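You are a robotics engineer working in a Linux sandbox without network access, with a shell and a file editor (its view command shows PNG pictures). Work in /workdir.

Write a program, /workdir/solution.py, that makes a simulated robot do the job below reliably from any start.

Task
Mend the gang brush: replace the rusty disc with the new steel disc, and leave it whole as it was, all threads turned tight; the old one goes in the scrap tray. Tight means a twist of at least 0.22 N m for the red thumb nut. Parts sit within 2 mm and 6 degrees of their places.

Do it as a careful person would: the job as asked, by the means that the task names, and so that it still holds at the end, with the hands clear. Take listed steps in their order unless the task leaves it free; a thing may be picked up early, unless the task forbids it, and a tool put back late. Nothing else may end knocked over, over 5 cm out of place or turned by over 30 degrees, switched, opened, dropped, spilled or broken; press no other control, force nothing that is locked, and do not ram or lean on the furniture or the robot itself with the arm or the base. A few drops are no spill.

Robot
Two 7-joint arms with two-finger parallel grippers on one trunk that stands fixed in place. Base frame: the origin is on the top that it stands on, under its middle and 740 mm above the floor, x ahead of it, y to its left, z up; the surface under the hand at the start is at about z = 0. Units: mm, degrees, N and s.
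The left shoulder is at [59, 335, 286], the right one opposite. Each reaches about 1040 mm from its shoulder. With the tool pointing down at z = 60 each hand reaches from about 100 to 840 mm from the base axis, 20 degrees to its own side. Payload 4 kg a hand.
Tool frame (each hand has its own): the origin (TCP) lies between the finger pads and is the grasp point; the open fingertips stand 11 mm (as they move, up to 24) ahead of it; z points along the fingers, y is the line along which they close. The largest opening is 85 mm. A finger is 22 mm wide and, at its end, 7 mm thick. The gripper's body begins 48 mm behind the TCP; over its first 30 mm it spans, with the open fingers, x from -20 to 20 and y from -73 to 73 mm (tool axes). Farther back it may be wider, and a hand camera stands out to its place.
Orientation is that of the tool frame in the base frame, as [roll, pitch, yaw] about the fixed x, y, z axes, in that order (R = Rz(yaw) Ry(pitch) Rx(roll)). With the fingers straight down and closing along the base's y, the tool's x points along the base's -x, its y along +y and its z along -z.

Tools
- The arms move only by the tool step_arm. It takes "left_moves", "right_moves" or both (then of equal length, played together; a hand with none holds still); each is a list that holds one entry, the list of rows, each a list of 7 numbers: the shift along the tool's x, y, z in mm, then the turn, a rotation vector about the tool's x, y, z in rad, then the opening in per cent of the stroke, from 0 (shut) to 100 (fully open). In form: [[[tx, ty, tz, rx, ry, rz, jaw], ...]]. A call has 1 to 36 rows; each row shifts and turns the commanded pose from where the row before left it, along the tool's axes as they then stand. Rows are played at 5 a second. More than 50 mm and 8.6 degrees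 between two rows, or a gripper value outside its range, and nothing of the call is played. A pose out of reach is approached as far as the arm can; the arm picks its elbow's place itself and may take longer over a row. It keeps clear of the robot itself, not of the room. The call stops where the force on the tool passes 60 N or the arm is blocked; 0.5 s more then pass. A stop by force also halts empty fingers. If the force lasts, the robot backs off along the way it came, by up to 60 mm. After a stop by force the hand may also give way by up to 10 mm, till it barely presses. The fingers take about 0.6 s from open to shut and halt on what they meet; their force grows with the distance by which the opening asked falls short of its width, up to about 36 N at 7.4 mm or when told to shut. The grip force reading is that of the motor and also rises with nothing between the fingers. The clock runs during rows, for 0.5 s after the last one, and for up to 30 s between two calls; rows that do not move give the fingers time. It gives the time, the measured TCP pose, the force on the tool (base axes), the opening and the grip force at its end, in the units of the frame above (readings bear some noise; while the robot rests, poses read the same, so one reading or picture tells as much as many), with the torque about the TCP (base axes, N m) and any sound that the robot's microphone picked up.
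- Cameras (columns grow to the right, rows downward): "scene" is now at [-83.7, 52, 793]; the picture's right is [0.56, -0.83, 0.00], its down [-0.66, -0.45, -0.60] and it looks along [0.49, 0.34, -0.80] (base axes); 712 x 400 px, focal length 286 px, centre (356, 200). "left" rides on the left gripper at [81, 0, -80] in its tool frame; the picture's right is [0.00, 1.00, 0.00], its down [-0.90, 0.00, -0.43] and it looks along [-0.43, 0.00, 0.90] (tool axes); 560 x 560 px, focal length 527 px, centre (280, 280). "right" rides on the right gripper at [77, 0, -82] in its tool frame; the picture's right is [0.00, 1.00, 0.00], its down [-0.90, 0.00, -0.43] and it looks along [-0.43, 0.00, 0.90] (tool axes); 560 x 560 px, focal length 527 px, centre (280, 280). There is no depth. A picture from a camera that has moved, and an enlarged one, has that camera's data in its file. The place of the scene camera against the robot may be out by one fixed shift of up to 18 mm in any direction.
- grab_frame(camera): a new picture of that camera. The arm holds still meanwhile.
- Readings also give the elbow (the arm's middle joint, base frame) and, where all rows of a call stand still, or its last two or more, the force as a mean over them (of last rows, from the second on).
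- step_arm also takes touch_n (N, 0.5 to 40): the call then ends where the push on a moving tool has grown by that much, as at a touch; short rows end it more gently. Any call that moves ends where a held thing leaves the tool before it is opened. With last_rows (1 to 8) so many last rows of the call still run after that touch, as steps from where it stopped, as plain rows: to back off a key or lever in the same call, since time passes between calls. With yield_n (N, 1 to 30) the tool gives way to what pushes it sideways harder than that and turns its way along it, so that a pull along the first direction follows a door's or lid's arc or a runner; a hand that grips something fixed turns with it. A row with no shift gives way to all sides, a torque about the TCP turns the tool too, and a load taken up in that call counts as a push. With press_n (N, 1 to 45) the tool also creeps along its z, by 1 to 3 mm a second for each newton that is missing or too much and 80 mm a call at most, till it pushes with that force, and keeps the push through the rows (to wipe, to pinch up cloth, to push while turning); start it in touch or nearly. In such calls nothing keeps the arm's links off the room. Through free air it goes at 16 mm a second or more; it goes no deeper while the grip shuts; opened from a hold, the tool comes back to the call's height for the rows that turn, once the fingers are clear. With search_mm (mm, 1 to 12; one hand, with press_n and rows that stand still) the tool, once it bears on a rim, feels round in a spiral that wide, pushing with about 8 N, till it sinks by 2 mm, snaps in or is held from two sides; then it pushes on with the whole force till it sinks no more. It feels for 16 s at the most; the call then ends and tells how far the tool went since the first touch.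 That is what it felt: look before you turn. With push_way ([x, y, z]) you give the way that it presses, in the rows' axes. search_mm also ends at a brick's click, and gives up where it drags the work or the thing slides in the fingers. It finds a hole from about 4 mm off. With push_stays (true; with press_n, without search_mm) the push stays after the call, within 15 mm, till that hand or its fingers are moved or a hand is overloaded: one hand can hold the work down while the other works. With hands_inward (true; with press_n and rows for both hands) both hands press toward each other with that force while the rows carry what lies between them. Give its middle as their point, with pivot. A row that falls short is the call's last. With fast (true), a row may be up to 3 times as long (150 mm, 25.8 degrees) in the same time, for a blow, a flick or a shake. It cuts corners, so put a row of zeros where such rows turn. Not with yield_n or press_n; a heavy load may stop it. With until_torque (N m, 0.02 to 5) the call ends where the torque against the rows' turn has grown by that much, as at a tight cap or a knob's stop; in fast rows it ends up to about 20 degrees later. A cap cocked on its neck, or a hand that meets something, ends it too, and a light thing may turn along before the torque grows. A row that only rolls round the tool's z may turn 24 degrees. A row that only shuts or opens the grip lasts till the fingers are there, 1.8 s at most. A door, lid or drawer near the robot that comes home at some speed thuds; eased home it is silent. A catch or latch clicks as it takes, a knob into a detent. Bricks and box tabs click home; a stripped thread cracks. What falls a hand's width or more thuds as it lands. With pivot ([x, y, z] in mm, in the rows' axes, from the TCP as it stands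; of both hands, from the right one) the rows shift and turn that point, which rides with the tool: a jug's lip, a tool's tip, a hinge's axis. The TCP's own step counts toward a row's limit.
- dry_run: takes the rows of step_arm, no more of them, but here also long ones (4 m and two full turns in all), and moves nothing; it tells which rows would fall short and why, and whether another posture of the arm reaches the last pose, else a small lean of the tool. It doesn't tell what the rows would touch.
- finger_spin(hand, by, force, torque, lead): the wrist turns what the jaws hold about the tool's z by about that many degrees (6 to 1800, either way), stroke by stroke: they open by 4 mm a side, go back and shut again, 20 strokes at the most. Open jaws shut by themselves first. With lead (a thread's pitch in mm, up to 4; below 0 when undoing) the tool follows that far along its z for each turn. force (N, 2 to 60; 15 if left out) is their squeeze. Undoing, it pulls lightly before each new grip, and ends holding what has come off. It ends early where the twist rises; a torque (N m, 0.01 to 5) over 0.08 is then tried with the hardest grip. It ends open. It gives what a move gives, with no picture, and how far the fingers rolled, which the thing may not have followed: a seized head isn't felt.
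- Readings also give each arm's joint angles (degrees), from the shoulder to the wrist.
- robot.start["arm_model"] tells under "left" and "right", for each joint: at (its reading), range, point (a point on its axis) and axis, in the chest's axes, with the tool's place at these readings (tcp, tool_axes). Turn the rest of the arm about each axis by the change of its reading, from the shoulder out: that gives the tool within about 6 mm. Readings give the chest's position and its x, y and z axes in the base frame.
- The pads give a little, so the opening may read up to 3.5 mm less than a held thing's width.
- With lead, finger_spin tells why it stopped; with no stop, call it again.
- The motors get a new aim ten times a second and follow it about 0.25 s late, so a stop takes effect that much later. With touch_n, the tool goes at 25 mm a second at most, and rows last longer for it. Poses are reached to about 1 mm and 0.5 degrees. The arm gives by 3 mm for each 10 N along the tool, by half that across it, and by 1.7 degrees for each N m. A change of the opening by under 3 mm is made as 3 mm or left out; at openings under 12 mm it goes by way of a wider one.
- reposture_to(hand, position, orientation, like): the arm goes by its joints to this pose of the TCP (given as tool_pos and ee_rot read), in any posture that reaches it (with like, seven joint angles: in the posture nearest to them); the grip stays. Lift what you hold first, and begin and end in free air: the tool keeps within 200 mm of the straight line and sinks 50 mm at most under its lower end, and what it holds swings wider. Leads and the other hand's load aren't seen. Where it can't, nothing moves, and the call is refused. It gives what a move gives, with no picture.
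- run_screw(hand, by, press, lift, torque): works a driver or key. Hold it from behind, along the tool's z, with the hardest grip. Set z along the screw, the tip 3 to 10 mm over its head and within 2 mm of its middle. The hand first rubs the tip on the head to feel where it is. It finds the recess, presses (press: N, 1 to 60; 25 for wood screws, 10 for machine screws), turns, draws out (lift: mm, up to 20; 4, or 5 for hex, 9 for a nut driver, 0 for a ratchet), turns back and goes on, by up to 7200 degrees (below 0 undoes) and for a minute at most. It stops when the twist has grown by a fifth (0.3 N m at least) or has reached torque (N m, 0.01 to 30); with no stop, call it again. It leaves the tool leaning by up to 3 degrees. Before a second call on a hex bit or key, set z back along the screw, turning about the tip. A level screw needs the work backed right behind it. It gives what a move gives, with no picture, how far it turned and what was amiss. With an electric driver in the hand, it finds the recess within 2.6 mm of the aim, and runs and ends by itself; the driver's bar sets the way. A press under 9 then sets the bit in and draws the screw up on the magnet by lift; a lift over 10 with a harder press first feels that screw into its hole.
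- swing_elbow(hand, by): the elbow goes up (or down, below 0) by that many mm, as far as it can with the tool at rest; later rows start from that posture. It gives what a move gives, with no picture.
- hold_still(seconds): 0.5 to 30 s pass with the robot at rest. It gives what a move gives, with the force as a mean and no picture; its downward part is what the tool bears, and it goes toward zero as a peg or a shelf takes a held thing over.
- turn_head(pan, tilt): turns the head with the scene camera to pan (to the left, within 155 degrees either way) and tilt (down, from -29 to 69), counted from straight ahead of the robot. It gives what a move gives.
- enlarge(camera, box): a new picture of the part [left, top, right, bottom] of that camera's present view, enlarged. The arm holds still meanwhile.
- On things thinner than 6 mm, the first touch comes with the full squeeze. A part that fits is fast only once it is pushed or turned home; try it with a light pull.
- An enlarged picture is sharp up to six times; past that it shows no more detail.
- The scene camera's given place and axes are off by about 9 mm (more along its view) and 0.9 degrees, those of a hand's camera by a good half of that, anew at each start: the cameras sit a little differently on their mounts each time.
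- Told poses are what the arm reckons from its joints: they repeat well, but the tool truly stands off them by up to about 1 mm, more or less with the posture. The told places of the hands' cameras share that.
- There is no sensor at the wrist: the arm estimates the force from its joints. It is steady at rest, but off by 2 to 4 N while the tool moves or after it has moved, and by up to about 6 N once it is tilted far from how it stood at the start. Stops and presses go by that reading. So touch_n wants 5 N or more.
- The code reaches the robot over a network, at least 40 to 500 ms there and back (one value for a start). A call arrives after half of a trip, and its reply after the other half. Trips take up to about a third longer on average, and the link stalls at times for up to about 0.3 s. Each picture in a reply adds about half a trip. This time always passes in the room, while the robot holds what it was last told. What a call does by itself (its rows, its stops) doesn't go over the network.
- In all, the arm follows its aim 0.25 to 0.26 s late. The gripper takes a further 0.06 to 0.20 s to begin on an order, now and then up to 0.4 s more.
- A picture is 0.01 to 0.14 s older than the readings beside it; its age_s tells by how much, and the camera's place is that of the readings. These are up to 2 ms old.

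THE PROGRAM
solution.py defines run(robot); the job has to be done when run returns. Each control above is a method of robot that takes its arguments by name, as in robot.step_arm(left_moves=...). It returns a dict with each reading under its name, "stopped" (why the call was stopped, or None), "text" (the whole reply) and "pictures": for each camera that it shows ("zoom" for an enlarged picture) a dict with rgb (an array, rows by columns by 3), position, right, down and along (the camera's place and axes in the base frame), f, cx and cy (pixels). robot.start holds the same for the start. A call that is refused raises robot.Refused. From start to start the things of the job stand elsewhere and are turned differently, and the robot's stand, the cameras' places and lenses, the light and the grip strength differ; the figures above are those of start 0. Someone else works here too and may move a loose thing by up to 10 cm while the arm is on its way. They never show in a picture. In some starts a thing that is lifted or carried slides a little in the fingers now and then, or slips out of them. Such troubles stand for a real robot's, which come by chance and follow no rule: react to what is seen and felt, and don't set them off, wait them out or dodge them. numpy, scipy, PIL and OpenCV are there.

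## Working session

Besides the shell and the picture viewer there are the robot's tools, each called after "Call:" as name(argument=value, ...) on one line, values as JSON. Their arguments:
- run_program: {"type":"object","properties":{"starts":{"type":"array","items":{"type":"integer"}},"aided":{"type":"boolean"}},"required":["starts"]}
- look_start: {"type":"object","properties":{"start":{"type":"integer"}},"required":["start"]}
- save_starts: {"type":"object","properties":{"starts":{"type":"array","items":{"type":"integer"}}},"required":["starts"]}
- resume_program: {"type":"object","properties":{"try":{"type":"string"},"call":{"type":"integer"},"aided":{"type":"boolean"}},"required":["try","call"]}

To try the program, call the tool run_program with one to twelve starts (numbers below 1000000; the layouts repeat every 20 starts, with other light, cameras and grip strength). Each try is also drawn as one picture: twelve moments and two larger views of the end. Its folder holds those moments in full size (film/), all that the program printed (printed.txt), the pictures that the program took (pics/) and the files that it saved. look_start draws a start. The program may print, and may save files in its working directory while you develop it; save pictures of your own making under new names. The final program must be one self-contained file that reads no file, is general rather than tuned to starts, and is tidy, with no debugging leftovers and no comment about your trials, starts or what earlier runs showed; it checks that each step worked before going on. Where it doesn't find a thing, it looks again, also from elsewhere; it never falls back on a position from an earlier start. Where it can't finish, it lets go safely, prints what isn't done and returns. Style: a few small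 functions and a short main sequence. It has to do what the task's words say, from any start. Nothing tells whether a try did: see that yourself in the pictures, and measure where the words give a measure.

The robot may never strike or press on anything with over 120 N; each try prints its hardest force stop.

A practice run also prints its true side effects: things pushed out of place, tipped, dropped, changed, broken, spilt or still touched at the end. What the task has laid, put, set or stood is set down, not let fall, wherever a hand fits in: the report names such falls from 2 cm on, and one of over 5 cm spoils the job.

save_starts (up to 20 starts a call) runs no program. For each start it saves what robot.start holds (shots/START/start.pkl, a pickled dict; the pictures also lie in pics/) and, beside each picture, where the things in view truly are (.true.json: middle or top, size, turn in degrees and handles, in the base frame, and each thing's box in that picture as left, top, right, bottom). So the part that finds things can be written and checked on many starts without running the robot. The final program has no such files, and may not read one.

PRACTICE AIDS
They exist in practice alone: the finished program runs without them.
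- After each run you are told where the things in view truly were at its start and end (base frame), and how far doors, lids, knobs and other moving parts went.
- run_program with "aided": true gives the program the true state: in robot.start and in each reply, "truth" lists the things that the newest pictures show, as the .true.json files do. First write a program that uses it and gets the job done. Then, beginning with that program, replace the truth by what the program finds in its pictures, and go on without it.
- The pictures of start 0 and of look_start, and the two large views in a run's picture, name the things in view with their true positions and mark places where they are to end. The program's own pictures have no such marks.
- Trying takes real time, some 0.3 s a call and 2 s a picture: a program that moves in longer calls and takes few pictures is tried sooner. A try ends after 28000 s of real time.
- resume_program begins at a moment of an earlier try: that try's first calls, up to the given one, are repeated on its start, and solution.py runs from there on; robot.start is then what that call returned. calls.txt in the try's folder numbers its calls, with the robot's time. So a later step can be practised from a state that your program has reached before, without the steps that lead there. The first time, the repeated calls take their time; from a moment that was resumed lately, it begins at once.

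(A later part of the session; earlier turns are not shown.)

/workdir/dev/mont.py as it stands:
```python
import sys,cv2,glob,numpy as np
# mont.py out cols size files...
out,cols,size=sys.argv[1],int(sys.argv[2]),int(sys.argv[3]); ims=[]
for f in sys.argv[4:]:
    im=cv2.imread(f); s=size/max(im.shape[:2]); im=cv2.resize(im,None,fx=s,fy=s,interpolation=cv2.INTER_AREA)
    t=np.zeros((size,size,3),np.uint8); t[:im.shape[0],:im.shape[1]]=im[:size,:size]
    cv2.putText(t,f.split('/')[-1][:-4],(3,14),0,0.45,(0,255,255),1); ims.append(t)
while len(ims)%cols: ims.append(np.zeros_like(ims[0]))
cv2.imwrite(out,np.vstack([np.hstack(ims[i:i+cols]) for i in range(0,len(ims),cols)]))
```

View /tmp/m2.png

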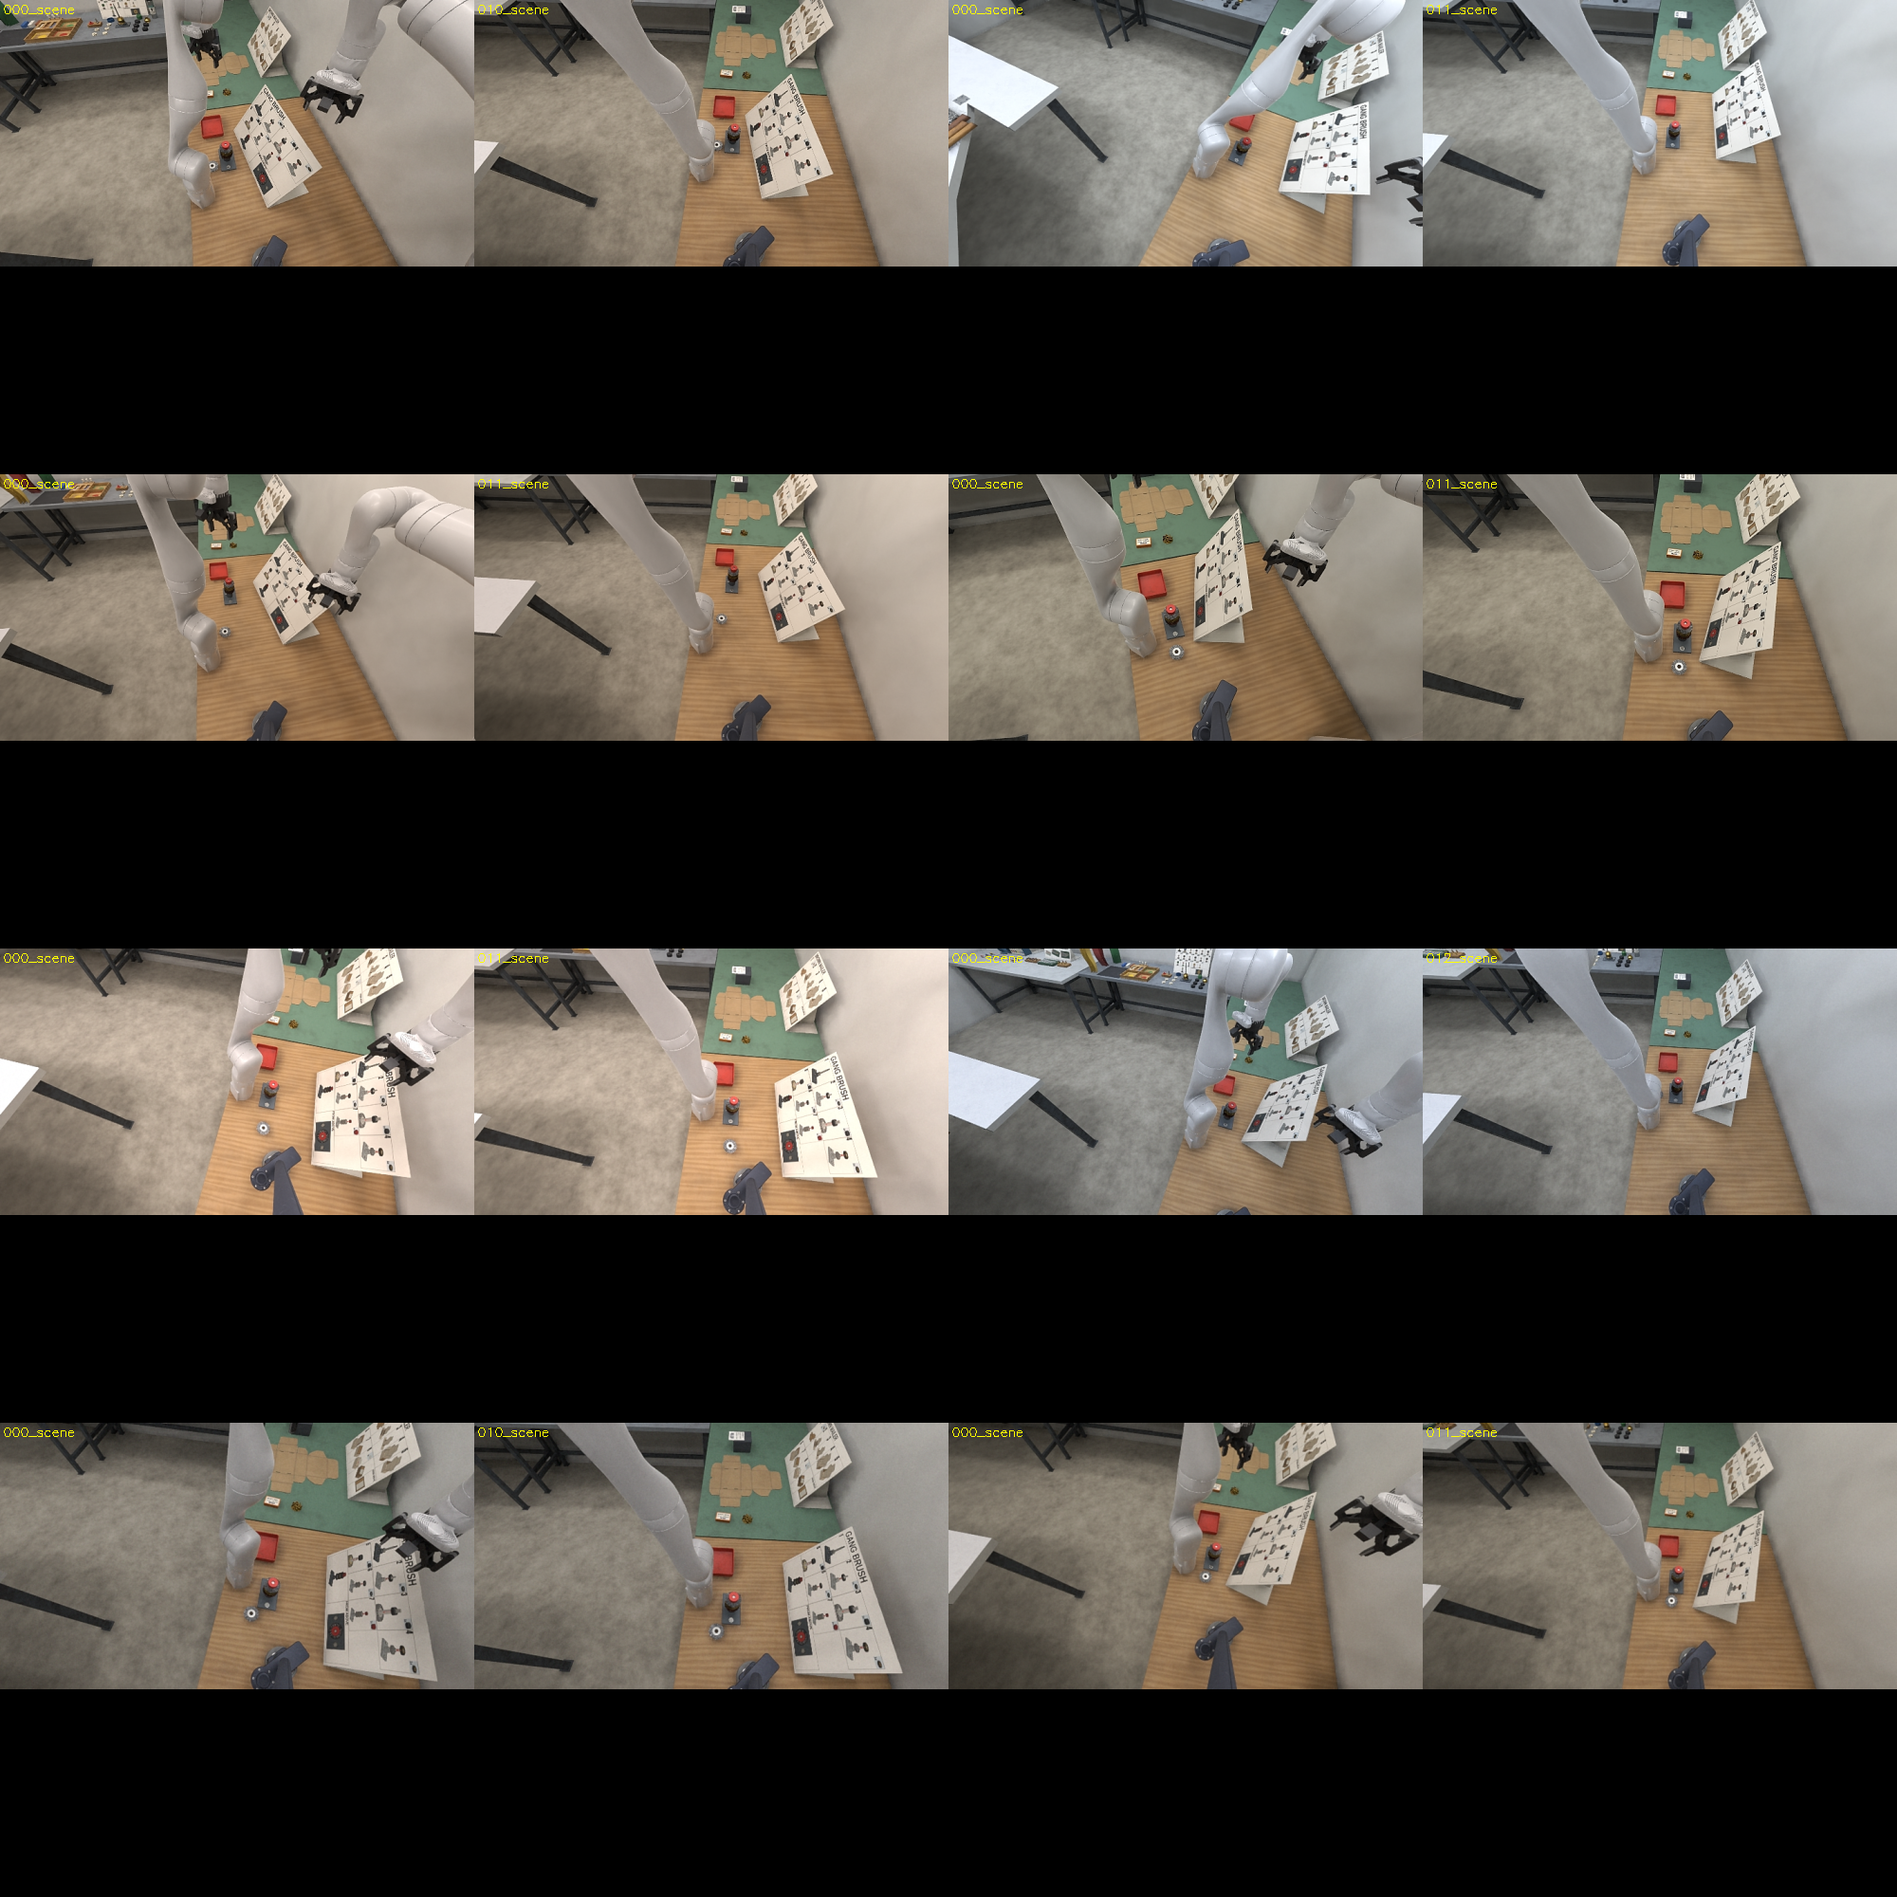

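View /tmp/m.png

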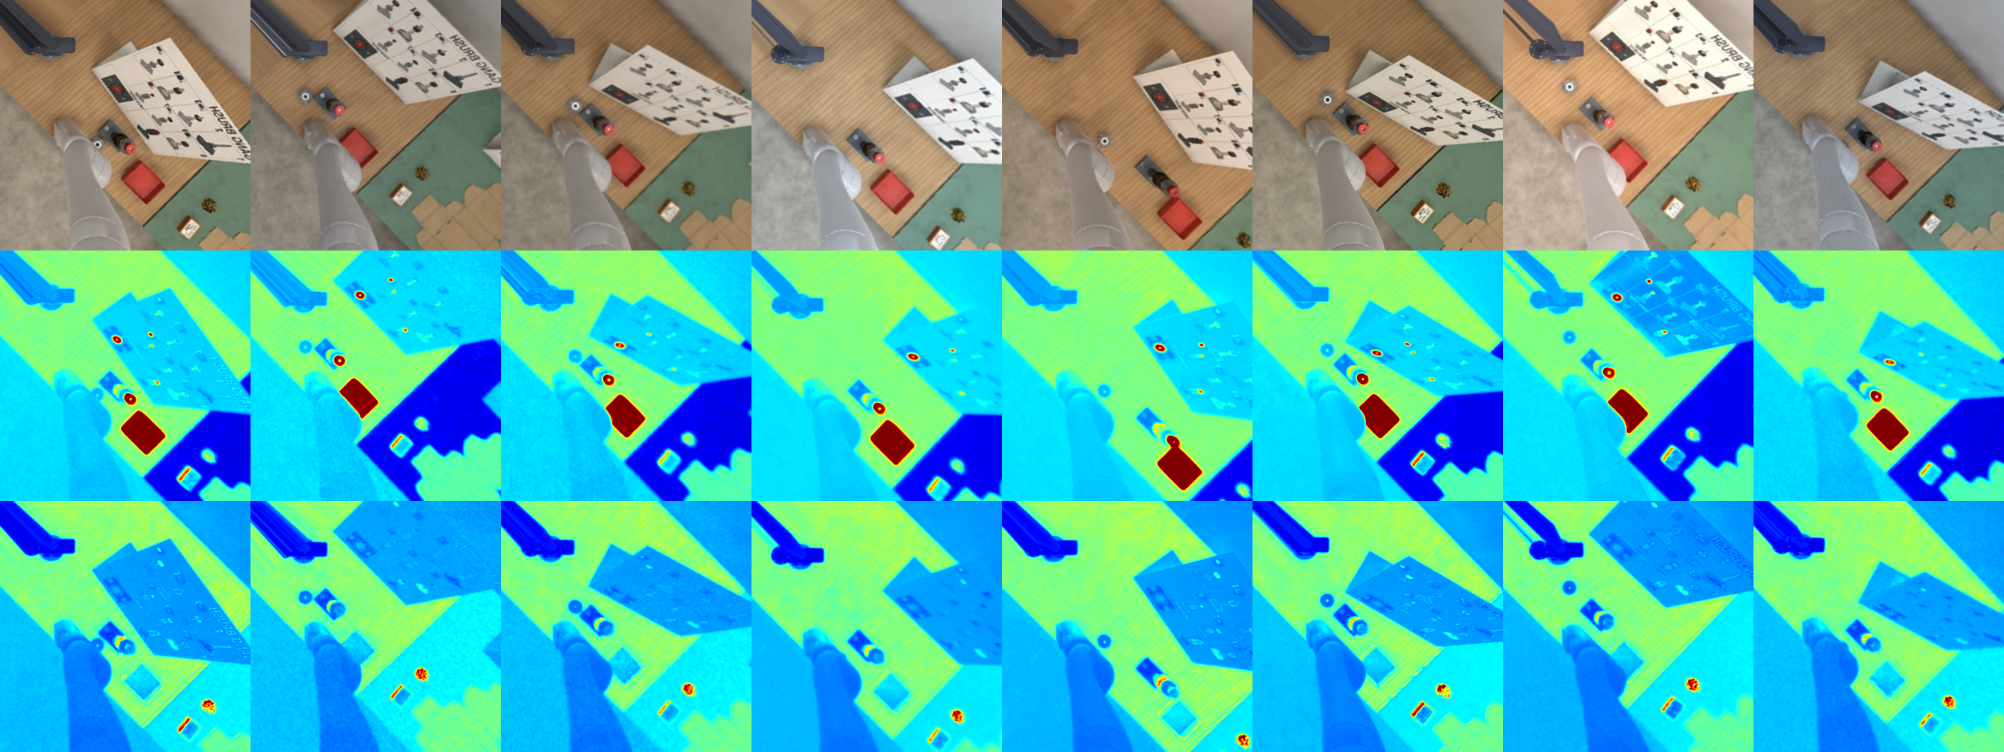

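```bash
cd /workdir; cat dev/e10.py; echo; cat runs/016_start2/printed.txt | cut -c1-260 | tail -40; echo; cat dev/e9.py;  cut -c1-260 runs/015_start2/printed.txt | tail -20
```

```text
def run(robot):
    import io,contextlib
    b=Bot(robot); t0=time.time(); out=[]
    c=np.array([x['centre'] for x in robot.start['truth'] if 'nut' in x['name']][0]); c[2]=0
    h='left' if c[0]>240 else 'right'; k=Chain(robot.start,h)
    mid=7 if h=='left' else 10
    def yaw():
        t=b.call('grab_frame',camera=h,quiet=True)
        return [(x['centre'][2],x['yaw']) for x in t['truth'] if 'nut' in x['name']]
    def to(z,hd):
        R=frame(hd,0); p=c+[0,0,z]; return b.repo(h,p,R,k.postures(p[None],R[None])[0,0])
    with contextlib.redirect_stdout(io.StringIO()):
        if h=='right':
            kl=Kin(robot.start,'left'); q=np.array([-135,10,0,80,0,90,-90.]); p,R,_,_=kl.fk(q); b.repo('left',p,R,q)
            b.go(h,[((371,58,380),None)],quiet=True)
        to(230,mid); b.go(h,[(c+[0,0,140],None)],jaw=60)
        r=b.call('finger_spin',hand=h,by=-60,lead=-1.5); out.append((yaw(),[l for l in r['text'].split('\n') if not l.startswith(('left','right','chest','head'))],[k for k in r if not k.startswith(('left','right'))]))
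        for tq in (.1,.22,.35,.5,.7,1.,1.5):
            r=b.call('finger_spin',hand=h,by=120,torque=tq,lead=1.5); out.append((tq,yaw(),r['stopped'],r.get('fingers rolled'),r.get('sound'),r['time_s']))
    for o in out: print(o)

no (150, 170, 560)

def run(robot):
    b=Bot(robot); b.showq=True; t0=time.time()
    c=np.array([x['centre'] for x in robot.start['truth'] if 'nut' in x['name']][0]); c[2]=0
    h='left' if c[0]>240 else 'right'; k=Chain(robot.start,h)
    if h=='right':
        kl=Kin(robot.start,'left'); q=np.array([-135,10,0,80,0,90,-90.]); p,R,_,_=kl.fk(q); b.repo('left',p,R,q)
        b.go(h,[((371,58,380),None)],quiet=True)
    mid=7 if h=='left' else 20
    def pic(name='nut'):
        t=b.call('grab_frame',camera=h,quiet=True)
        print('   ',[(x['centre'],x['yaw'],x['tilt']) for x in t['truth'] if name in x['name']])
    def to(z,hd):
        R=frame(hd,0); p=c+[0,0,z]; return b.repo(h,p,R,k.postures(p[None],R[None])[0,0])
    to(230,mid); to(175,mid-60); b.go(h,[(c+[0,0,140],None)],jaw=60); z=140
    for i in range(3):
        b.grip(h,0); z+=.5; to(z,mid+60); b.grip(h,60); to(z,mid-60 if i<2 else mid); pic()
    b.call('finger_spin',hand=h,by=-120,lead=-1.5); pic()
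    b.call('finger_spin',hand=h,by=720,torque=.35,lead=1.5); pic()
    print(time.time()-t0)
no (330, 20, 420)
no (330, 20, 420)
stopped (right hand): the arm was blocked (forearm on something outside); the commanded pose is now the measured one [-58.92795176  -6.56752123   0.         140.71722502  -9.92094868
 105.15924082 171.7893109 ]
```

```bash
cd /workdir; cat dev/lib.py; cat dev/e4.py | head -80; ls runs/007_start1/pics | grep png | tr '\n' ' '
```

```text
import time
import numpy as np
from scipy.spatial.transform import Rotation as Rot
np.set_printoptions(precision=2, suppress=True, linewidth=160)
UP=np.array([0,0,1.])
def frame(heading, lean):
    h=np.array([np.cos(np.radians(heading)),np.sin(np.radians(heading)),0]); s,c=np.sin(np.radians(lean)),np.cos(np.radians(lean))
    x=c*h+s*UP; z=s*h-c*UP
    return np.column_stack([x,np.cross(z,x),z])
class Kin:
    def __init__(s, start, hand):
        m=start['arm_model'][hand]; c=np.array(start['chest position'])
        s.at=np.array(m['at']); s.rng=np.array(m['range']); s.pt=np.array(m['point'])+c; s.ax=np.array(m['axis']); s.ax/=np.linalg.norm(s.ax,axis=1)[:,None]
        s.tcp=np.array(m['tcp'])+c; s.R=np.array(m['tool_axes']).T
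    def fk(s,q):
        R=np.eye(3); t=np.zeros(3); P=[];A=[]
        for i in range(7):
            P.append(R@s.pt[i]+t); A.append(R@s.ax[i])
            Q=Rot.from_rotvec(s.ax[i]*np.radians(q[i]-s.at[i])).as_matrix()
            t=R@(s.pt[i]-Q@s.pt[i])+t; R=R@Q
        return R@s.tcp+t, R@s.R, np.array(P), np.array(A)
    def ik(s,p,R,q0,it=100):
        q=np.array(q0,float)
        for _ in range(it):
            t,Q,P,A=s.fk(q)
            e=np.r_[(p-t)/300,Rot.from_matrix(R@Q.T).as_rotvec()]
            if np.linalg.norm(e)<1e-4: return q
            J=np.vstack([np.cross(A,t-P).T/300,A.T])
            d=J.T@np.linalg.solve(J@J.T+1e-3*np.eye(6),e)
            q=np.clip(q+np.degrees(d)*min(1,0.3/np.abs(d).max()),s.rng[:,0],s.rng[:,1])
        return None
class Bot:
    def __init__(s,robot):
        s.r=robot; s.showq=False; s.aim={}; s.last=dict(robot.start); s.jaw={h:100. for h in('left','right')}
    def call(s,name,quiet=False,**k):
        t=time.time(); r=getattr(s.r,name)(**k)
        s.last.update(r)
        if not quiet:
            h=k.get('hand') or ('left' if 'left_moves' in k else 'right')
            if 'time_s' in r: print(name[:6],h[0],r.get('time_s'),(r.get('stopped') or '')[11:60],r.get(h+'_tool_pos'),r.get(h+'_ee_rot'),'F',r.get(h+'_wrist_force'),'T',r.get(h+'_torque'),'o',r.get(h+'_opening'),r.get(h+'_finger_force'),*(['q',r.get(h+'_joint angles')] if s.showq else []),'%.1fs'%(time.time()-t))
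            for l in r['text'].split('\n'):
                if not l.startswith(('left_','right_','chest','head','time_s','stopped','hardest','stops so')) and 'joints allow' not in l and 'f, cx' not in l and l.strip() and l!='taken': print('     !!',l)
        return r
    def pose(s,h):
        return np.array(s.last[h+'_tool_pos']),Rot.from_euler('xyz',s.last[h+'_ee_rot'],degrees=True).as_matrix()
    def rows(s,h,way,jaw=None,step=40,turn=8):
        p,R=s.aim.get(h) or s.pose(h); rows=[]
        if jaw is not None: s.jaw[h]=jaw
        for p1,R1 in way:
            p1=np.array(p1,float); R1=R if R1 is None else R1
            rv=Rot.from_matrix(R.T@R1).as_rotvec()
            n=int(max(1,np.ceil(np.linalg.norm(p1-p)/step),np.ceil(np.degrees(np.linalg.norm(rv))/turn)))
            d=(p1-p)/n
            for i in range(n):
                rows.append([*map(float,R.T@d),*map(float,rv/n),float(s.jaw[h])]); R=R@Rot.from_rotvec(rv/n).as_matrix()
            p=p1
        s.end=(p,R)
        return rows
    def go(s,h,way,jaw=None,step=40,still=0,**k):
        rows=s.rows(h,way,jaw,step); rows+=[[0,0,0,0,0,0,s.jaw[h]]]*still
        for i in range(0,len(rows),36):
            r=s.call('step_arm',**{h+'_moves':[rows[i:i+36]]},**k)
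            if r['stopped']: break
        s.aim[h]=s.pose(h) if r['stopped'] else s.end
        return r
    def grip(s,h,jaw):
        s.jaw[h]=jaw
        return s.call('step_arm',**{h+'_moves':[[[0,0,0,0,0,0,jaw]]]})
    def dry(s,h,way):
        return s.r.dry_run(**{h+'_moves':[s.rows(h,way,None,1000,90)]})['text']
    def repo(s,h,p,R,like=None):
        k={} if like is None else {'like':[float(x) for x in like]}
        s.aim[h]=(np.array(p,float),R)
        return s.call('reposture_to',hand=h,position=[float(x) for x in p],orientation=[float(x) for x in Rot.from_matrix(R).as_euler('xyz',degrees=True)],**k)
def tip(w):
    s=(w/2-5)/57.15
    return 11+13/14*57.15*(np.sqrt(1-s*s)-np.cos(np.radians(41)))
def grasp(base,heading,lean,w,clear=2.5):
    """TCP for a part whose underside's middle is at base."""
    R=frame(heading,lean); h=np.array([np.cos(np.radians(heading)),np.sin(np.radians(heading)),0])
    corner=np.array(base,float)+clear*UP-2*h
    return corner-R@[-11,0,tip(w)],R

def planar(k,p,R,seed):
    """posture with the elbow up (joint 3 at 0)"""
    k2=k.rng.copy(); k.rng[2]=0,0
    q=np.array(seed,float); q[2]=0
    from scipy.optimize import least_squares
    def f(x):
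        t,Q,_,_=k.fk(np.insert(x,2,0)); return np.r_[(t-p)/300,Rot.from_matrix(R@Q.T).as_rotvec()]
    r=least_squares(f,np.delete(q,2)); k.rng[:]=k2
    return np.insert(r.x,2,0)
def run(robot):
    b=Bot(robot); h='right'
    b.call('hold_still',seconds=0.5,quiet=True)
    c=np.array([183.6,282.8,0]); b.jaw[h]=0
    def pic(name=None):
        t=b.call('grab_frame',camera=h)
        if name: print([(x['centre'],x['tilt']) for x in t['truth'] if name in x['name']])
    b.go(h,[(c+[0,0,175],None)]); pic('nut')
    b.go(h,[((265,275,175),frame(80,0)),((265,275,40),None)])
    b.go(h,[((265,275,20),None)],step=5,touch_n=6)
    b.grip(h,60); pic('nut')
    b.go(h,[((265,275,190),None)],jaw=100)
    spots=[(235,195),(200,125),(70,190),(90,120),(290,460)]
    for i,(z,w,name) in enumerate([(100,54,'steel'),(88,28,'spacer'),(76,54,'brass'),(64,28,'spacer'),(52,54,'rusty')]):
        p,R=grasp(c+[0,0,z],80,40,w)
        hi=np.r_[p[:2],175]
        b.go(h,[(hi,R)],jaw=(w+22)/.85); pic()
        b.go(h,[(p,None)]); pic()
        b.grip(h,0)
        b.go(h,[(hi,None)],step=15); pic(name)
        s,R=grasp((*spots[i],4 if i==4 else 0),80,40,w)
        b.go(h,[(np.r_[s[:2],175],None),(s+[0,0,8],None)])
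        b.go(h,[(s-[0,0,8],None)],step=4,touch_n=6); print('  expected',s)
        b.grip(h,(w+16)/.85); pic(name)
        b.go(h,[(s+[0,0,60],None)]); pic()
        b.go(h,[(np.r_[s[:2],175],None)])
    b.go(h,[(hi,None)],jaw=100); pic()
    b.go(h,[(c+[-50,-120,140],frame(70,60))]); pic()
    b.call('enlarge',camera=h,box=[180,0,380,200])
    b.go(h,[(hi,R)])
104_right.png 107_right.png 112_right.png 115_right.png 117_right.png 121_right.png 127_right.png 129_right.png 132_right.png 134_right.png 138_right.png 143_right.png 146_right.png 149_right.png 151_right.png 154_right.png 159_right.png 161_right.png 164_right.png 166_right.png 170_right.png 174_right.png 176_right.png 180_right.png 182_right.png 185_right.png 189_right.png 192_right.png 195_right.png 197_right.png 198_zoom.png 
```

```bash
cd /workdir; grep -l finger_spin runs/*/printed.txt runs/*/calls.txt; grep -h finger_spin runs/0{04,05,06,07,08,09,10,11,12,13}*/calls.txt | cut -c1-220 | sort -u | head -40; cut -c1-700 runs/013_start2/printed.txt; grep -h -A4 "^finger" runs/006_start1/printed.txt runs/005_start1/printed.txt | cut -c1-260 | head -50; python dev/mont.py /tmp/m.png 6 330 runs/007_start1/pics/*right.png
```

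```text
runs/004_start1/printed.txt
runs/004_start1/calls.txt
runs/011_start1/calls.txt
runs/012_start0/calls.txt
runs/012_start1/calls.txt
runs/012_start11/calls.txt
runs/013_start2/calls.txt
runs/013_start4/calls.txt
runs/013_start5/calls.txt
11 66.2 s finger_spin
11 67.8 s finger_spin
11 72.8 s finger_spin
13 78.6 s finger_spin
13 78.8 s finger_spin
13 85.0 s finger_spin
15 109.4 s finger_spin
15 97.5 s finger_spin
15 98.9 s finger_spin
17 115.6 s finger_spin
17 121.9 s finger_spin
17 134.4 s finger_spin
174 292.2 s finger_spin
19 145.3 s finger_spin
19 156.6 s finger_spin
19 75.3 s finger_spin
21 119.8 s finger_spin
21 79.8 s finger_spin
21 89.5 s finger_spin
23 123.7 s finger_spin
23 156.2 s finger_spin
3 16.9 s finger_spin
5 26.3 s finger_spin
5 32.4 s finger_spin
5 33.2 s finger_spin
5 45.4 s finger_spin
7 41.2 s finger_spin
7 45.2 s finger_spin
7 48.0 s finger_spin
9 53.9 s finger_spin
9 57.8 s finger_spin
9 60.0 s finger_spin
([(122.0, -75.0)], ['time_s: 16.9', 'fingers rolled: -60.0', 'strokes: 1'], ['stopped', 'text', 'time_s', 'chest position', 'chest axes', 'head pan, tilt', 'fingers rolled', 'strokes', 'truth', 'pictures'])
(0.1, [(122.0, -127.0)], 'the twist at the wrist rose to the torque asked for', 48.0, None, 32.4)
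(0.22, [(122.0, -143.0)], 'the twist at the wrist rose to the torque asked for', 1.0, None, 45.2)
(0.35, [(122.0, -152.0)], 'the twist at the wrist rose to the torque asked for', 1.0, None, 57.8)
(0.5, [(122.0, -157.0)], None, 120.0, None, 67.8)
(0.7, [(122.0, -157.0)], None, 120.0, None, 78.8)
(1.0, [(122.0, -158.0)], None, 120.0, None, 98.9)
(1.5, [(122.0, -158.0)], None, 120.0, None, 115.6)
```

View /tmp/m.png

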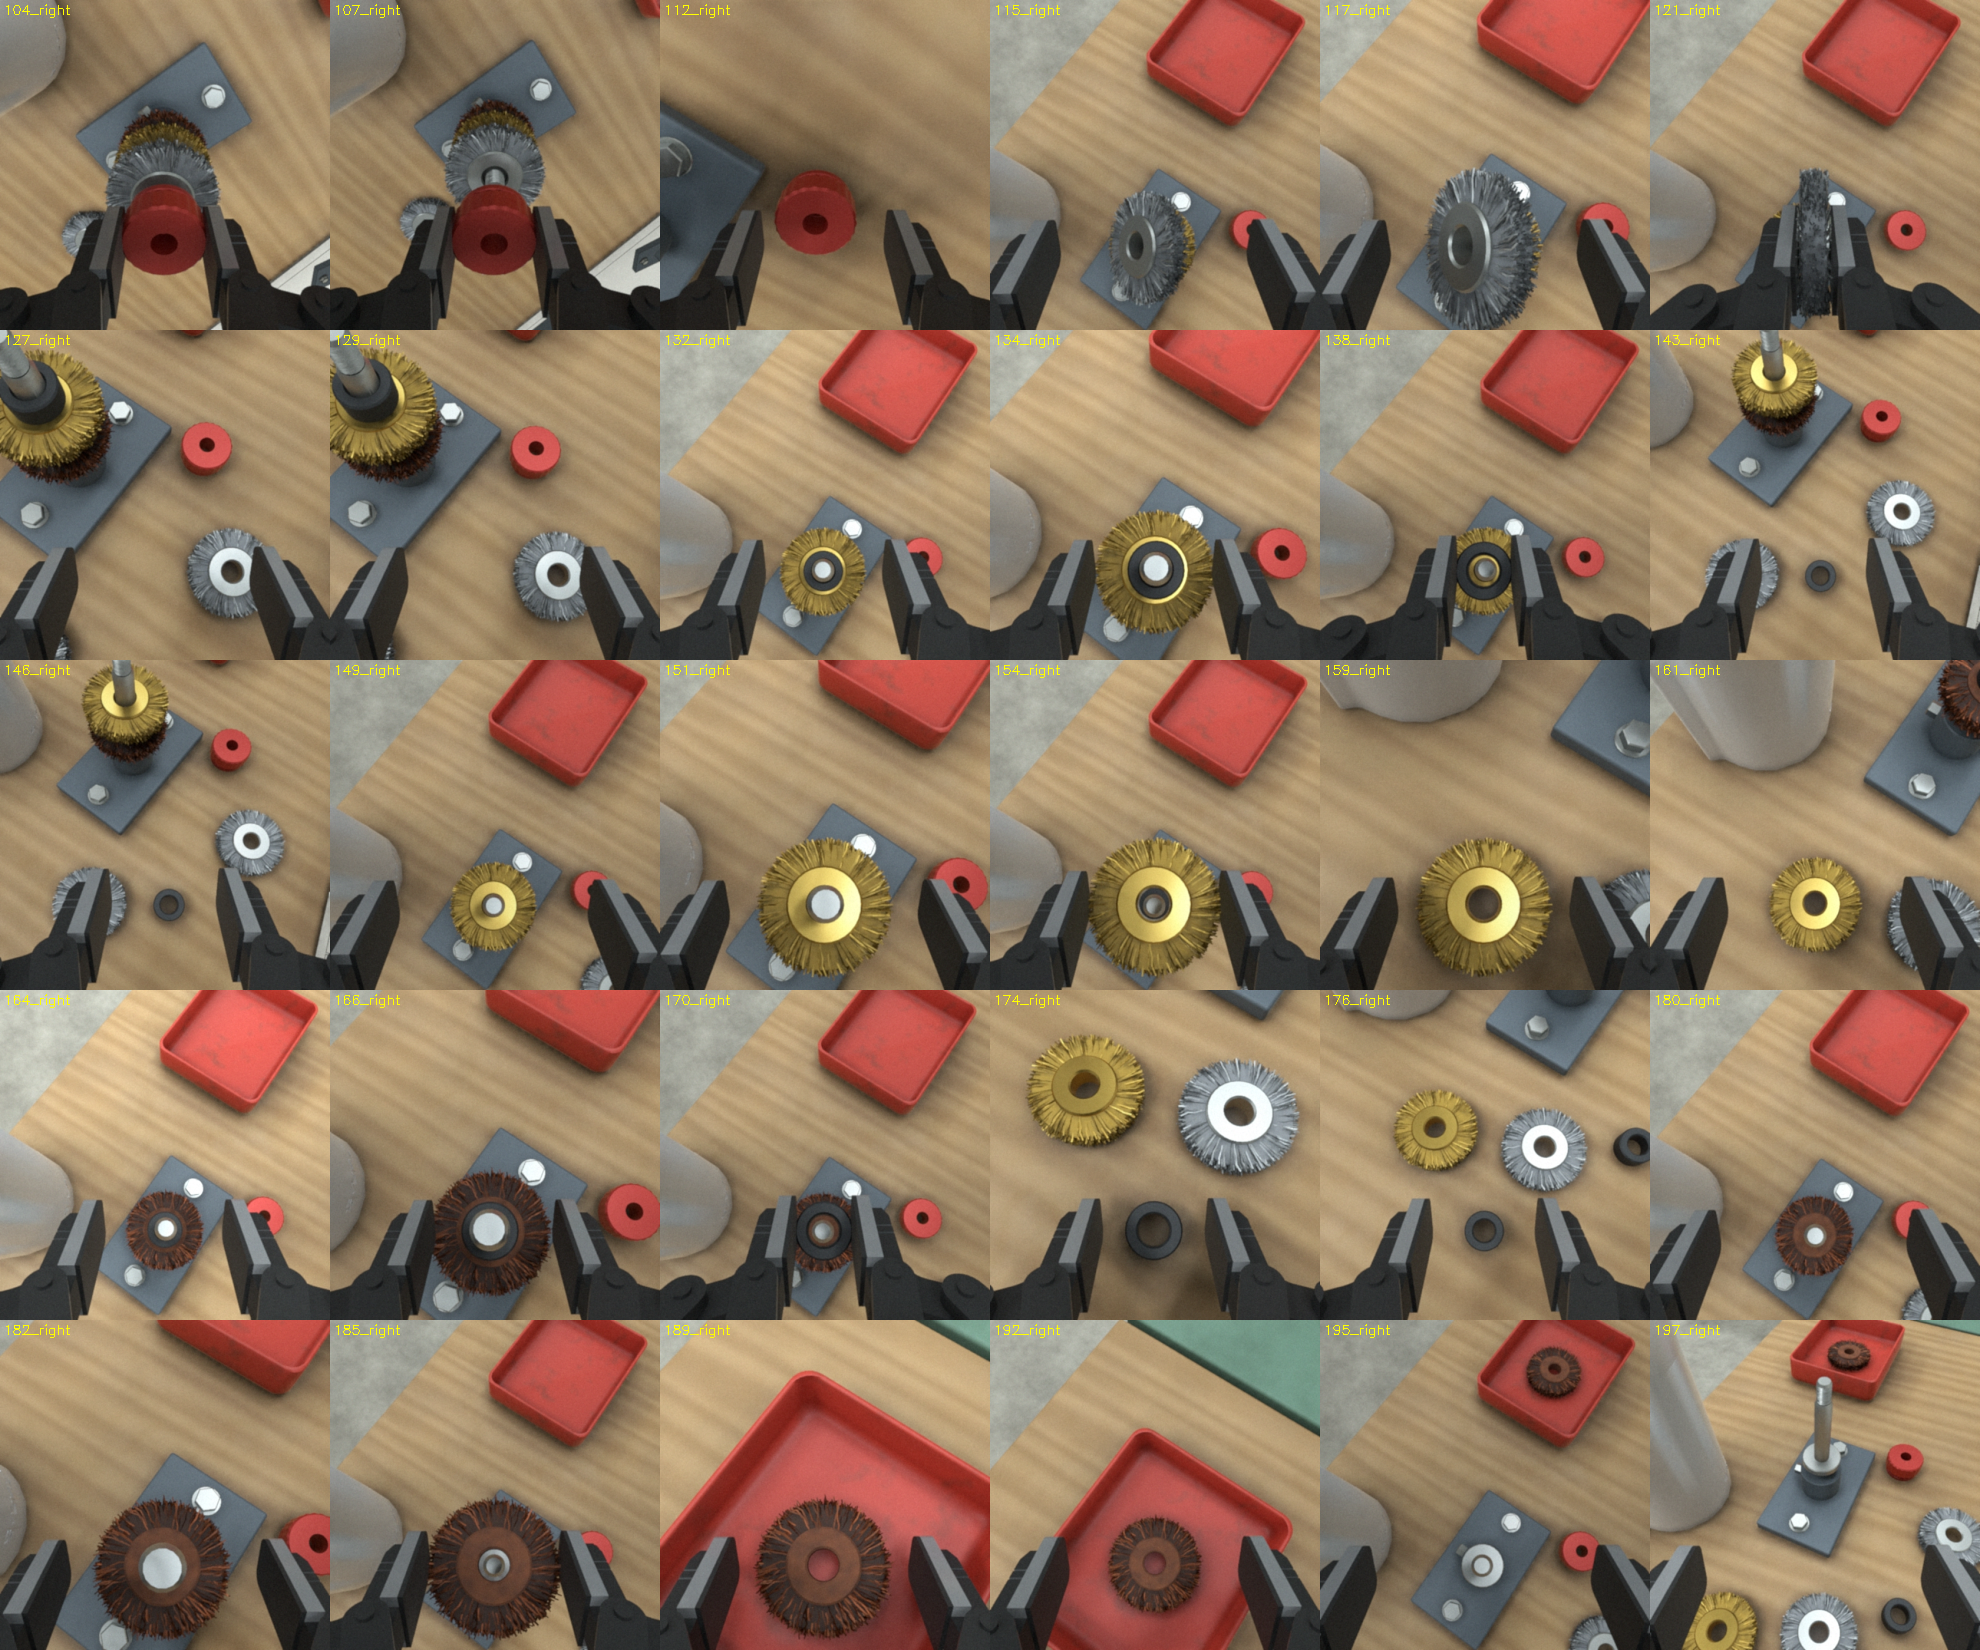

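```bash
cd /workdir; cat dev/e8.py | tail -22; cut -c1-250 runs/012_start0/printed.txt; cut -c1-250 runs/012_start11/printed.txt | tail -6;  cut -c1-250 runs/004_start1/printed.txt | head -30; cut -c1-250 runs/011_start1/printed.txt | tail -12
```

```text
        print('   ',[(x['centre'],x['yaw'],x['tilt']) for x in t['truth'] if name in x['name']])
    def roll(deg,dz,jaw):
        n=int(np.ceil(abs(deg)/23.9))
        return [[0,0,-dz/n,0,0,-np.radians(deg)/n,jaw]]*n
    def hold(j): return [[0,0,0,0,0,0,j]]
    def play(rows,**k): return b.call('step_arm',right_moves=[rows],**k)
    t=b.call('grab_frame',camera='scene'); 
    p=t['pictures']['scene']; d=np.array(b.last['right_tool_pos'])+[0,0,80]-p['position']; u=p['cx']+p['f']*(d@p['right'])/(d@p['along']); v=p['cy']+p['f']*(d@p['down'])/(d@p['along'])
    box=[int(u-80),int(v-60),int(u+80),int(v+50)]
    b.call('enlarge',camera='scene',box=box,quiet=True)
    play(roll(60,0,54)); b.call('enlarge',camera='scene',box=box,quiet=True)
    for i in range(26):
        r=play(hold(33)+roll(-119,-.5,33),until_torque=.12)
        if i%3==0 or r['stopped']: pic()
        if i==0: b.call('enlarge',camera='scene',box=box,quiet=True)
        if r['stopped']:
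            b.call('hold_still',seconds=1)
            if i>14: break
        yaw=r['right_ee_rot'][2]
        play(hold(54)+roll(140-yaw,0,54),quiet=True)
    play(hold(54)); yaw=b.last['right_ee_rot'][2]; play(roll(80-yaw,0,54)); pic()
    b.call('finger_spin',hand=h,by=90,torque=.35,lead=1.5); pic()
repost l 7.8  [255.6, 354.1, 229.7] [-179.9, 0.1, 6.9] F [0.7, 2.3, -1.4] T [-0.5, 0.15, 0.24] o 85.1 0.1 q [-4.1, -10.1, 2.5, 130.8, 0.7, 59.3, -0.6] 8.3s
repost l 11.8  [255.4, 353.9, 174.8] [179.8, 0.2, -53.1] F [-0.5, 0.2, -1.8] T [-0.21, -0.06, 0.15] o 85.1 0.1 q [-0.4, -3.6, 6.5, 138.4, 0.7, 45.5, 59.5] 4.8s
step_a l 13.4  [254.6, 354.3, 139.9] [179.8, 0.2, -53.0] F [0.9, 0.7, -2.9] T [-0.22, 0.16, 0.26] o 51.3 0.1 q [-0.7, 2.1, 6.9, 142.8, -0.3, 35.4, 60.9] 1.9s
step_a l 15.4  [254.4, 354.2, 140.0] [179.8, 0.2, -53.0] F [-0.4, -0.2, -1.5] T [-0.23, 0.1, 0.27] o 33.7 35.8 q [-0.7, 2.0, 6.9, 142.8, -0.3, 35.4, 60.8] 5.0s
repost l 22.5  [254.4, 353.1, 140.3] [179.9, 0.1, 67.1] F [-1.5, -0.6, -0.4] T [-0.61, 0.11, 0.24] o 33.7 35.8 q [3.2, 1.6, 10.9, 143.1, -0.8, 35.3, -58.7] 23.2s
step_a l 23.8  [255.2, 353.7, 140.2] [179.9, 0.1, 67.1] F [0.2, 0.3, -2.4] T [-0.31, 0.12, 0.32] o 51.3 0.0 q [3.1, 1.7, 11.0, 143.0, -0.8, 35.3, -58.6] 2.7s
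repost l 30.8  [254.6, 353.6, 140.5] [-179.8, 0.1, -53.0] F [-1.3, 2.1, -1.5] T [-0.25, -0.23, 0.41] o 51.3 0.1 q [-1.4, 1.6, 5.9, 143.0, 0.0, 35.2, 60.2] 7.4s
    [([255.0, 354.0, 122.0], -15.0, 0)]
step_a l 33.3  [254.5, 353.5, 140.5] [-179.8, 0.1, -53.0] F [-1.6, 2.0, -1.3] T [-0.33, -0.14, 0.4] o 33.7 36.0 q [-1.4, 1.6, 5.9, 143.0, 0.0, 35.2, 60.2] 3.8s
repost l 40.4  [254.5, 353.7, 141.0] [-180.0, 0.2, 67.1] F [-0.6, -2.4, -1.9] T [-0.21, 0.25, 0.21] o 33.7 35.4 q [2.0, 1.6, 9.9, 142.9, -0.8, 35.6, -58.6] 18.4s
step_a l 41.7  [255.0, 353.9, 141.0] [-180.0, 0.2, 67.1] F [1.7, 1.2, -1.9] T [-0.29, 0.21, 0.28] o 51.3 0.1 q [2.0, 1.7, 10.0, 142.8, -0.8, 35.6, -58.5] 3.0s
repost l 48.8  [255.0, 354.0, 140.8] [-179.9, 0.0, -52.9] F [-0.4, 1.4, -2.3] T [-0.44, -0.11, 0.28] o 51.3 0.0 q [-2.5, 1.7, 5.0, 142.8, -0.1, 35.4, 60.4] 7.2s
    [([255.0, 354.0, 123.0], 106.0, 0)]
step_a l 51.3  [254.4, 353.7, 141.0] [-180.0, 0.0, -52.9] F [-2.8, -0.1, -2.0] T [-0.45, -0.15, 0.25] o 33.7 35.7 q [-2.5, 1.7, 5.0, 142.8, -0.2, 35.6, 60.5] 4.0s
repost l 58.4  [254.5, 353.7, 141.4] [-180.0, 0.2, 66.7] F [-1.7, -1.6, -0.1] T [-0.47, 0.1, 0.11] o 33.7 35.7 q [1.2, 1.5, 9.0, 142.8, -0.7, 35.7, -58.4] 19.6s
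step_a l 59.9  [255.3, 354.2, 141.5] [180.0, 0.2, 67.2] F [-0.4, 0.9, 0.1] T [-0.46, 0.02, 0.1] o 51.3 0.0 q [1.1, 1.7, 9.1, 142.7, -0.7, 35.7, -58.6] 2.6s
repost l 63.9  [255.4, 354.0, 142.0] [179.9, 0.0, 7.0] F [1.1, 1.6, -2.1] T [-0.36, 0.16, 0.04] o 51.3 0.0 q [-1.1, 1.6, 6.6, 142.6, -0.5, 35.9, 1.2] 3.8s
    [([255.0, 354.0, 123.0], -134.0, 0)]
finger l 75.3  [254.1, 354.0, 141.9] [179.7, 0.0, 126.9] F [-0.4, 0.7, -1.4] T [-0.2, -0.05, 0.2] o 50.4 0.1 q [1.9, 1.2, 9.3, 143.1, -0.1, 35.5, -119.4] 26.0s
     !! fingers rolled: -120.0
     !! strokes: 2
    [([255.0, 354.0, 124.0], -13.0, 0)]
finger l 119.8 t the wrist rose to the torque asked for [254.3, 353.5, 138.6] [-179.9, -0.4, 44.5] F [-1.1, 1.1, -2.5] T [-0.29, -0.05, 0.21] o 49.5 0.1 q [-1.2, 1.9, 5.8, 143.4, 0.2, 34.4, -37.7] 91.6s
     !! fingers rolled: 488.0
     !! strokes: 5
    [([255.0, 354.0, 122.0], -151.0, 0)]
240.7804832458496
    [([219.0, 318.0, 124.0], -16.0, 0)]
finger r 123.7 t the wrist rose to the torque asked for [218.9, 317.9, 140.1] [179.9, 0.3, 68.6] F [2.3, 0.6, 0.2] T [-0.14, 0.51, -0.14] o 50.0 0.0 q [73.6, 59.1, -8.2, 41.2, 7.2, 80.4, -10.5] 87.9s
     !! fingers rolled: 474.0
     !! strokes: 5
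    [([219.0, 318.0, 122.0], -156.0, 0)]
243.3160765171051
[-213.14  604.62  390.58] [[-0.71 -0.71 -0.  ]
 [-0.71  0.71 -0.  ]
 [ 0.   -0.   -1.  ]]
reposture_to left t 7.9 stop None [-213.2, 604.4, 390.8] [179.9, 0.2, -134.8] F [1.3, -2.2, 1.7] T [0.35, 0.26, 0.04] open 85.2 0.0 q [-129.5, 9.7, 7.2, 80.4, -1.4, 89.8, -88.6] [] 6.7s
time_s: 7.9
left_tool_pos: [-213.2, 604.4, 390.8]
left_ee_rot: [179.9, 0.2, -134.8]
left_wrist_force: [1.3, -2.2, 1.7]
left_torque: [0.35, 0.26, 0.04]
left_opening: 85.2
left_finger_force: 0.0
left_joint angles: [-129.5, 9.7, 7.2, 80.4, -1.4, 89.8, -88.6]
left_elbow: [10.0, 381.9, 700.0]
right_tool_pos: [371.3, 58.6, 287.0]
right_ee_rot: [180.0, 0.0, 180.0]
right_wrist_force: [0.0, 0.3, 0.2]
right_torque: [0.0, 0.02, 0.0]
right_opening: 85.2
right_finger_force: 0.1
right_joint angles: [52.2, 26.9, 1.7, 75.0, -0.8, 78.2, 129.5]
right_elbow: [180.9, -183.1, 660.9]
chest position: [-0.1, -0.2, 285.7]
chest axes: [[1.0, 0.0, 0.0], [0.0, 1.0, 0.0], [0.0, 0.0, 1.0]]
head pan, tilt: [40.2, 66.9]
step_arm right t 12.1 stop None [195.5, 267.8, 378.8] [180.0, -0.5, 95.6] F [0.0, -0.3, -0.2] T [0.05, 0.07, 0.11] open 85.2 0.1 q [77.1, 51.7, 0.6, 11.5, -0.7, 116.4, 18.6] [] 3.8s
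time_s: 12.1
left_tool_pos: [-212.9, 604.6, 390.5]
left_ee_rot: [179.9, 0.2, -134.9]
left_wrist_force: [1.3, -2.1, 1.8]
left_torque: [0.34, 0.27, 0.04]
    [([184.0, 283.0, 125.0], 9.0, 0)]
hold_s r 275.9  [184.6, 282.4, 144.9] [-179.2, 1.5, -8.0] F [-0.7, 0.3, 2.0] T [-0.1, 0.24, 0.27] o 33.2 14.4 q [87.7, 51.2, 23.6, 59.1, -20.8, 72.8, -74.2] 2.1s
step_a r 280.4 row 3 (right hand): the torque grew by the amount [184.0, 281.9, 144.4] [-178.3, -0.7, 81.5] F [-0.5, -0.8, 0.5] T [0.04, 0.1, 0.15] o 33.2 15.9 q [59.7, 58.1, -47.4, 57.3, 38.2, 77.4, -17.1] 2.6s
    [([184.0, 283.0, 125.0], -23.0, 0)]
hold_s r 282.1  [184.0, 281.9, 144.4] [-178.3, -0.7, 81.6] F [-0.5, -0.1, 0.7] T [0.08, 0.04, 0.14] o 33.2 16.0 q [59.7, 58.1, -47.4, 57.4, 38.2, 77.4, -17.1] 1.9s
step_a r 283.4  [183.9, 281.9, 144.4] [-178.3, -0.7, 81.6] F [0.0, -0.2, 0.4] T [0.09, 0.14, 0.18] o 46.5 0.2 q [59.7, 58.1, -47.4, 57.4, 38.2, 77.4, -17.1] 1.4s
step_a r 284.2  [183.8, 281.9, 144.3] [-178.3, -0.7, 80.1] F [-0.1, 0.7, 0.9] T [-0.09, 0.14, 0.29] o 46.5 0.0 q [59.8, 58.0, -47.1, 57.5, 38.0, 77.2, -18.5] 0.7s
    [([184.0, 283.0, 125.0], -23.0, 0)]
finger r 292.2  [184.1, 282.4, 144.2] [-179.1, 1.7, -9.8] F [-0.7, -0.5, 1.4] T [0.05, 0.0, 0.27] o 49.9 0.0 q [71.5, 51.1, -14.2, 58.5, 9.9, 70.6, -93.5] 10.0s
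     !! fingers rolled: 90.0
     !! strokes: 2
    [([184.0, 283.0, 125.0], -114.0, 0)]
```

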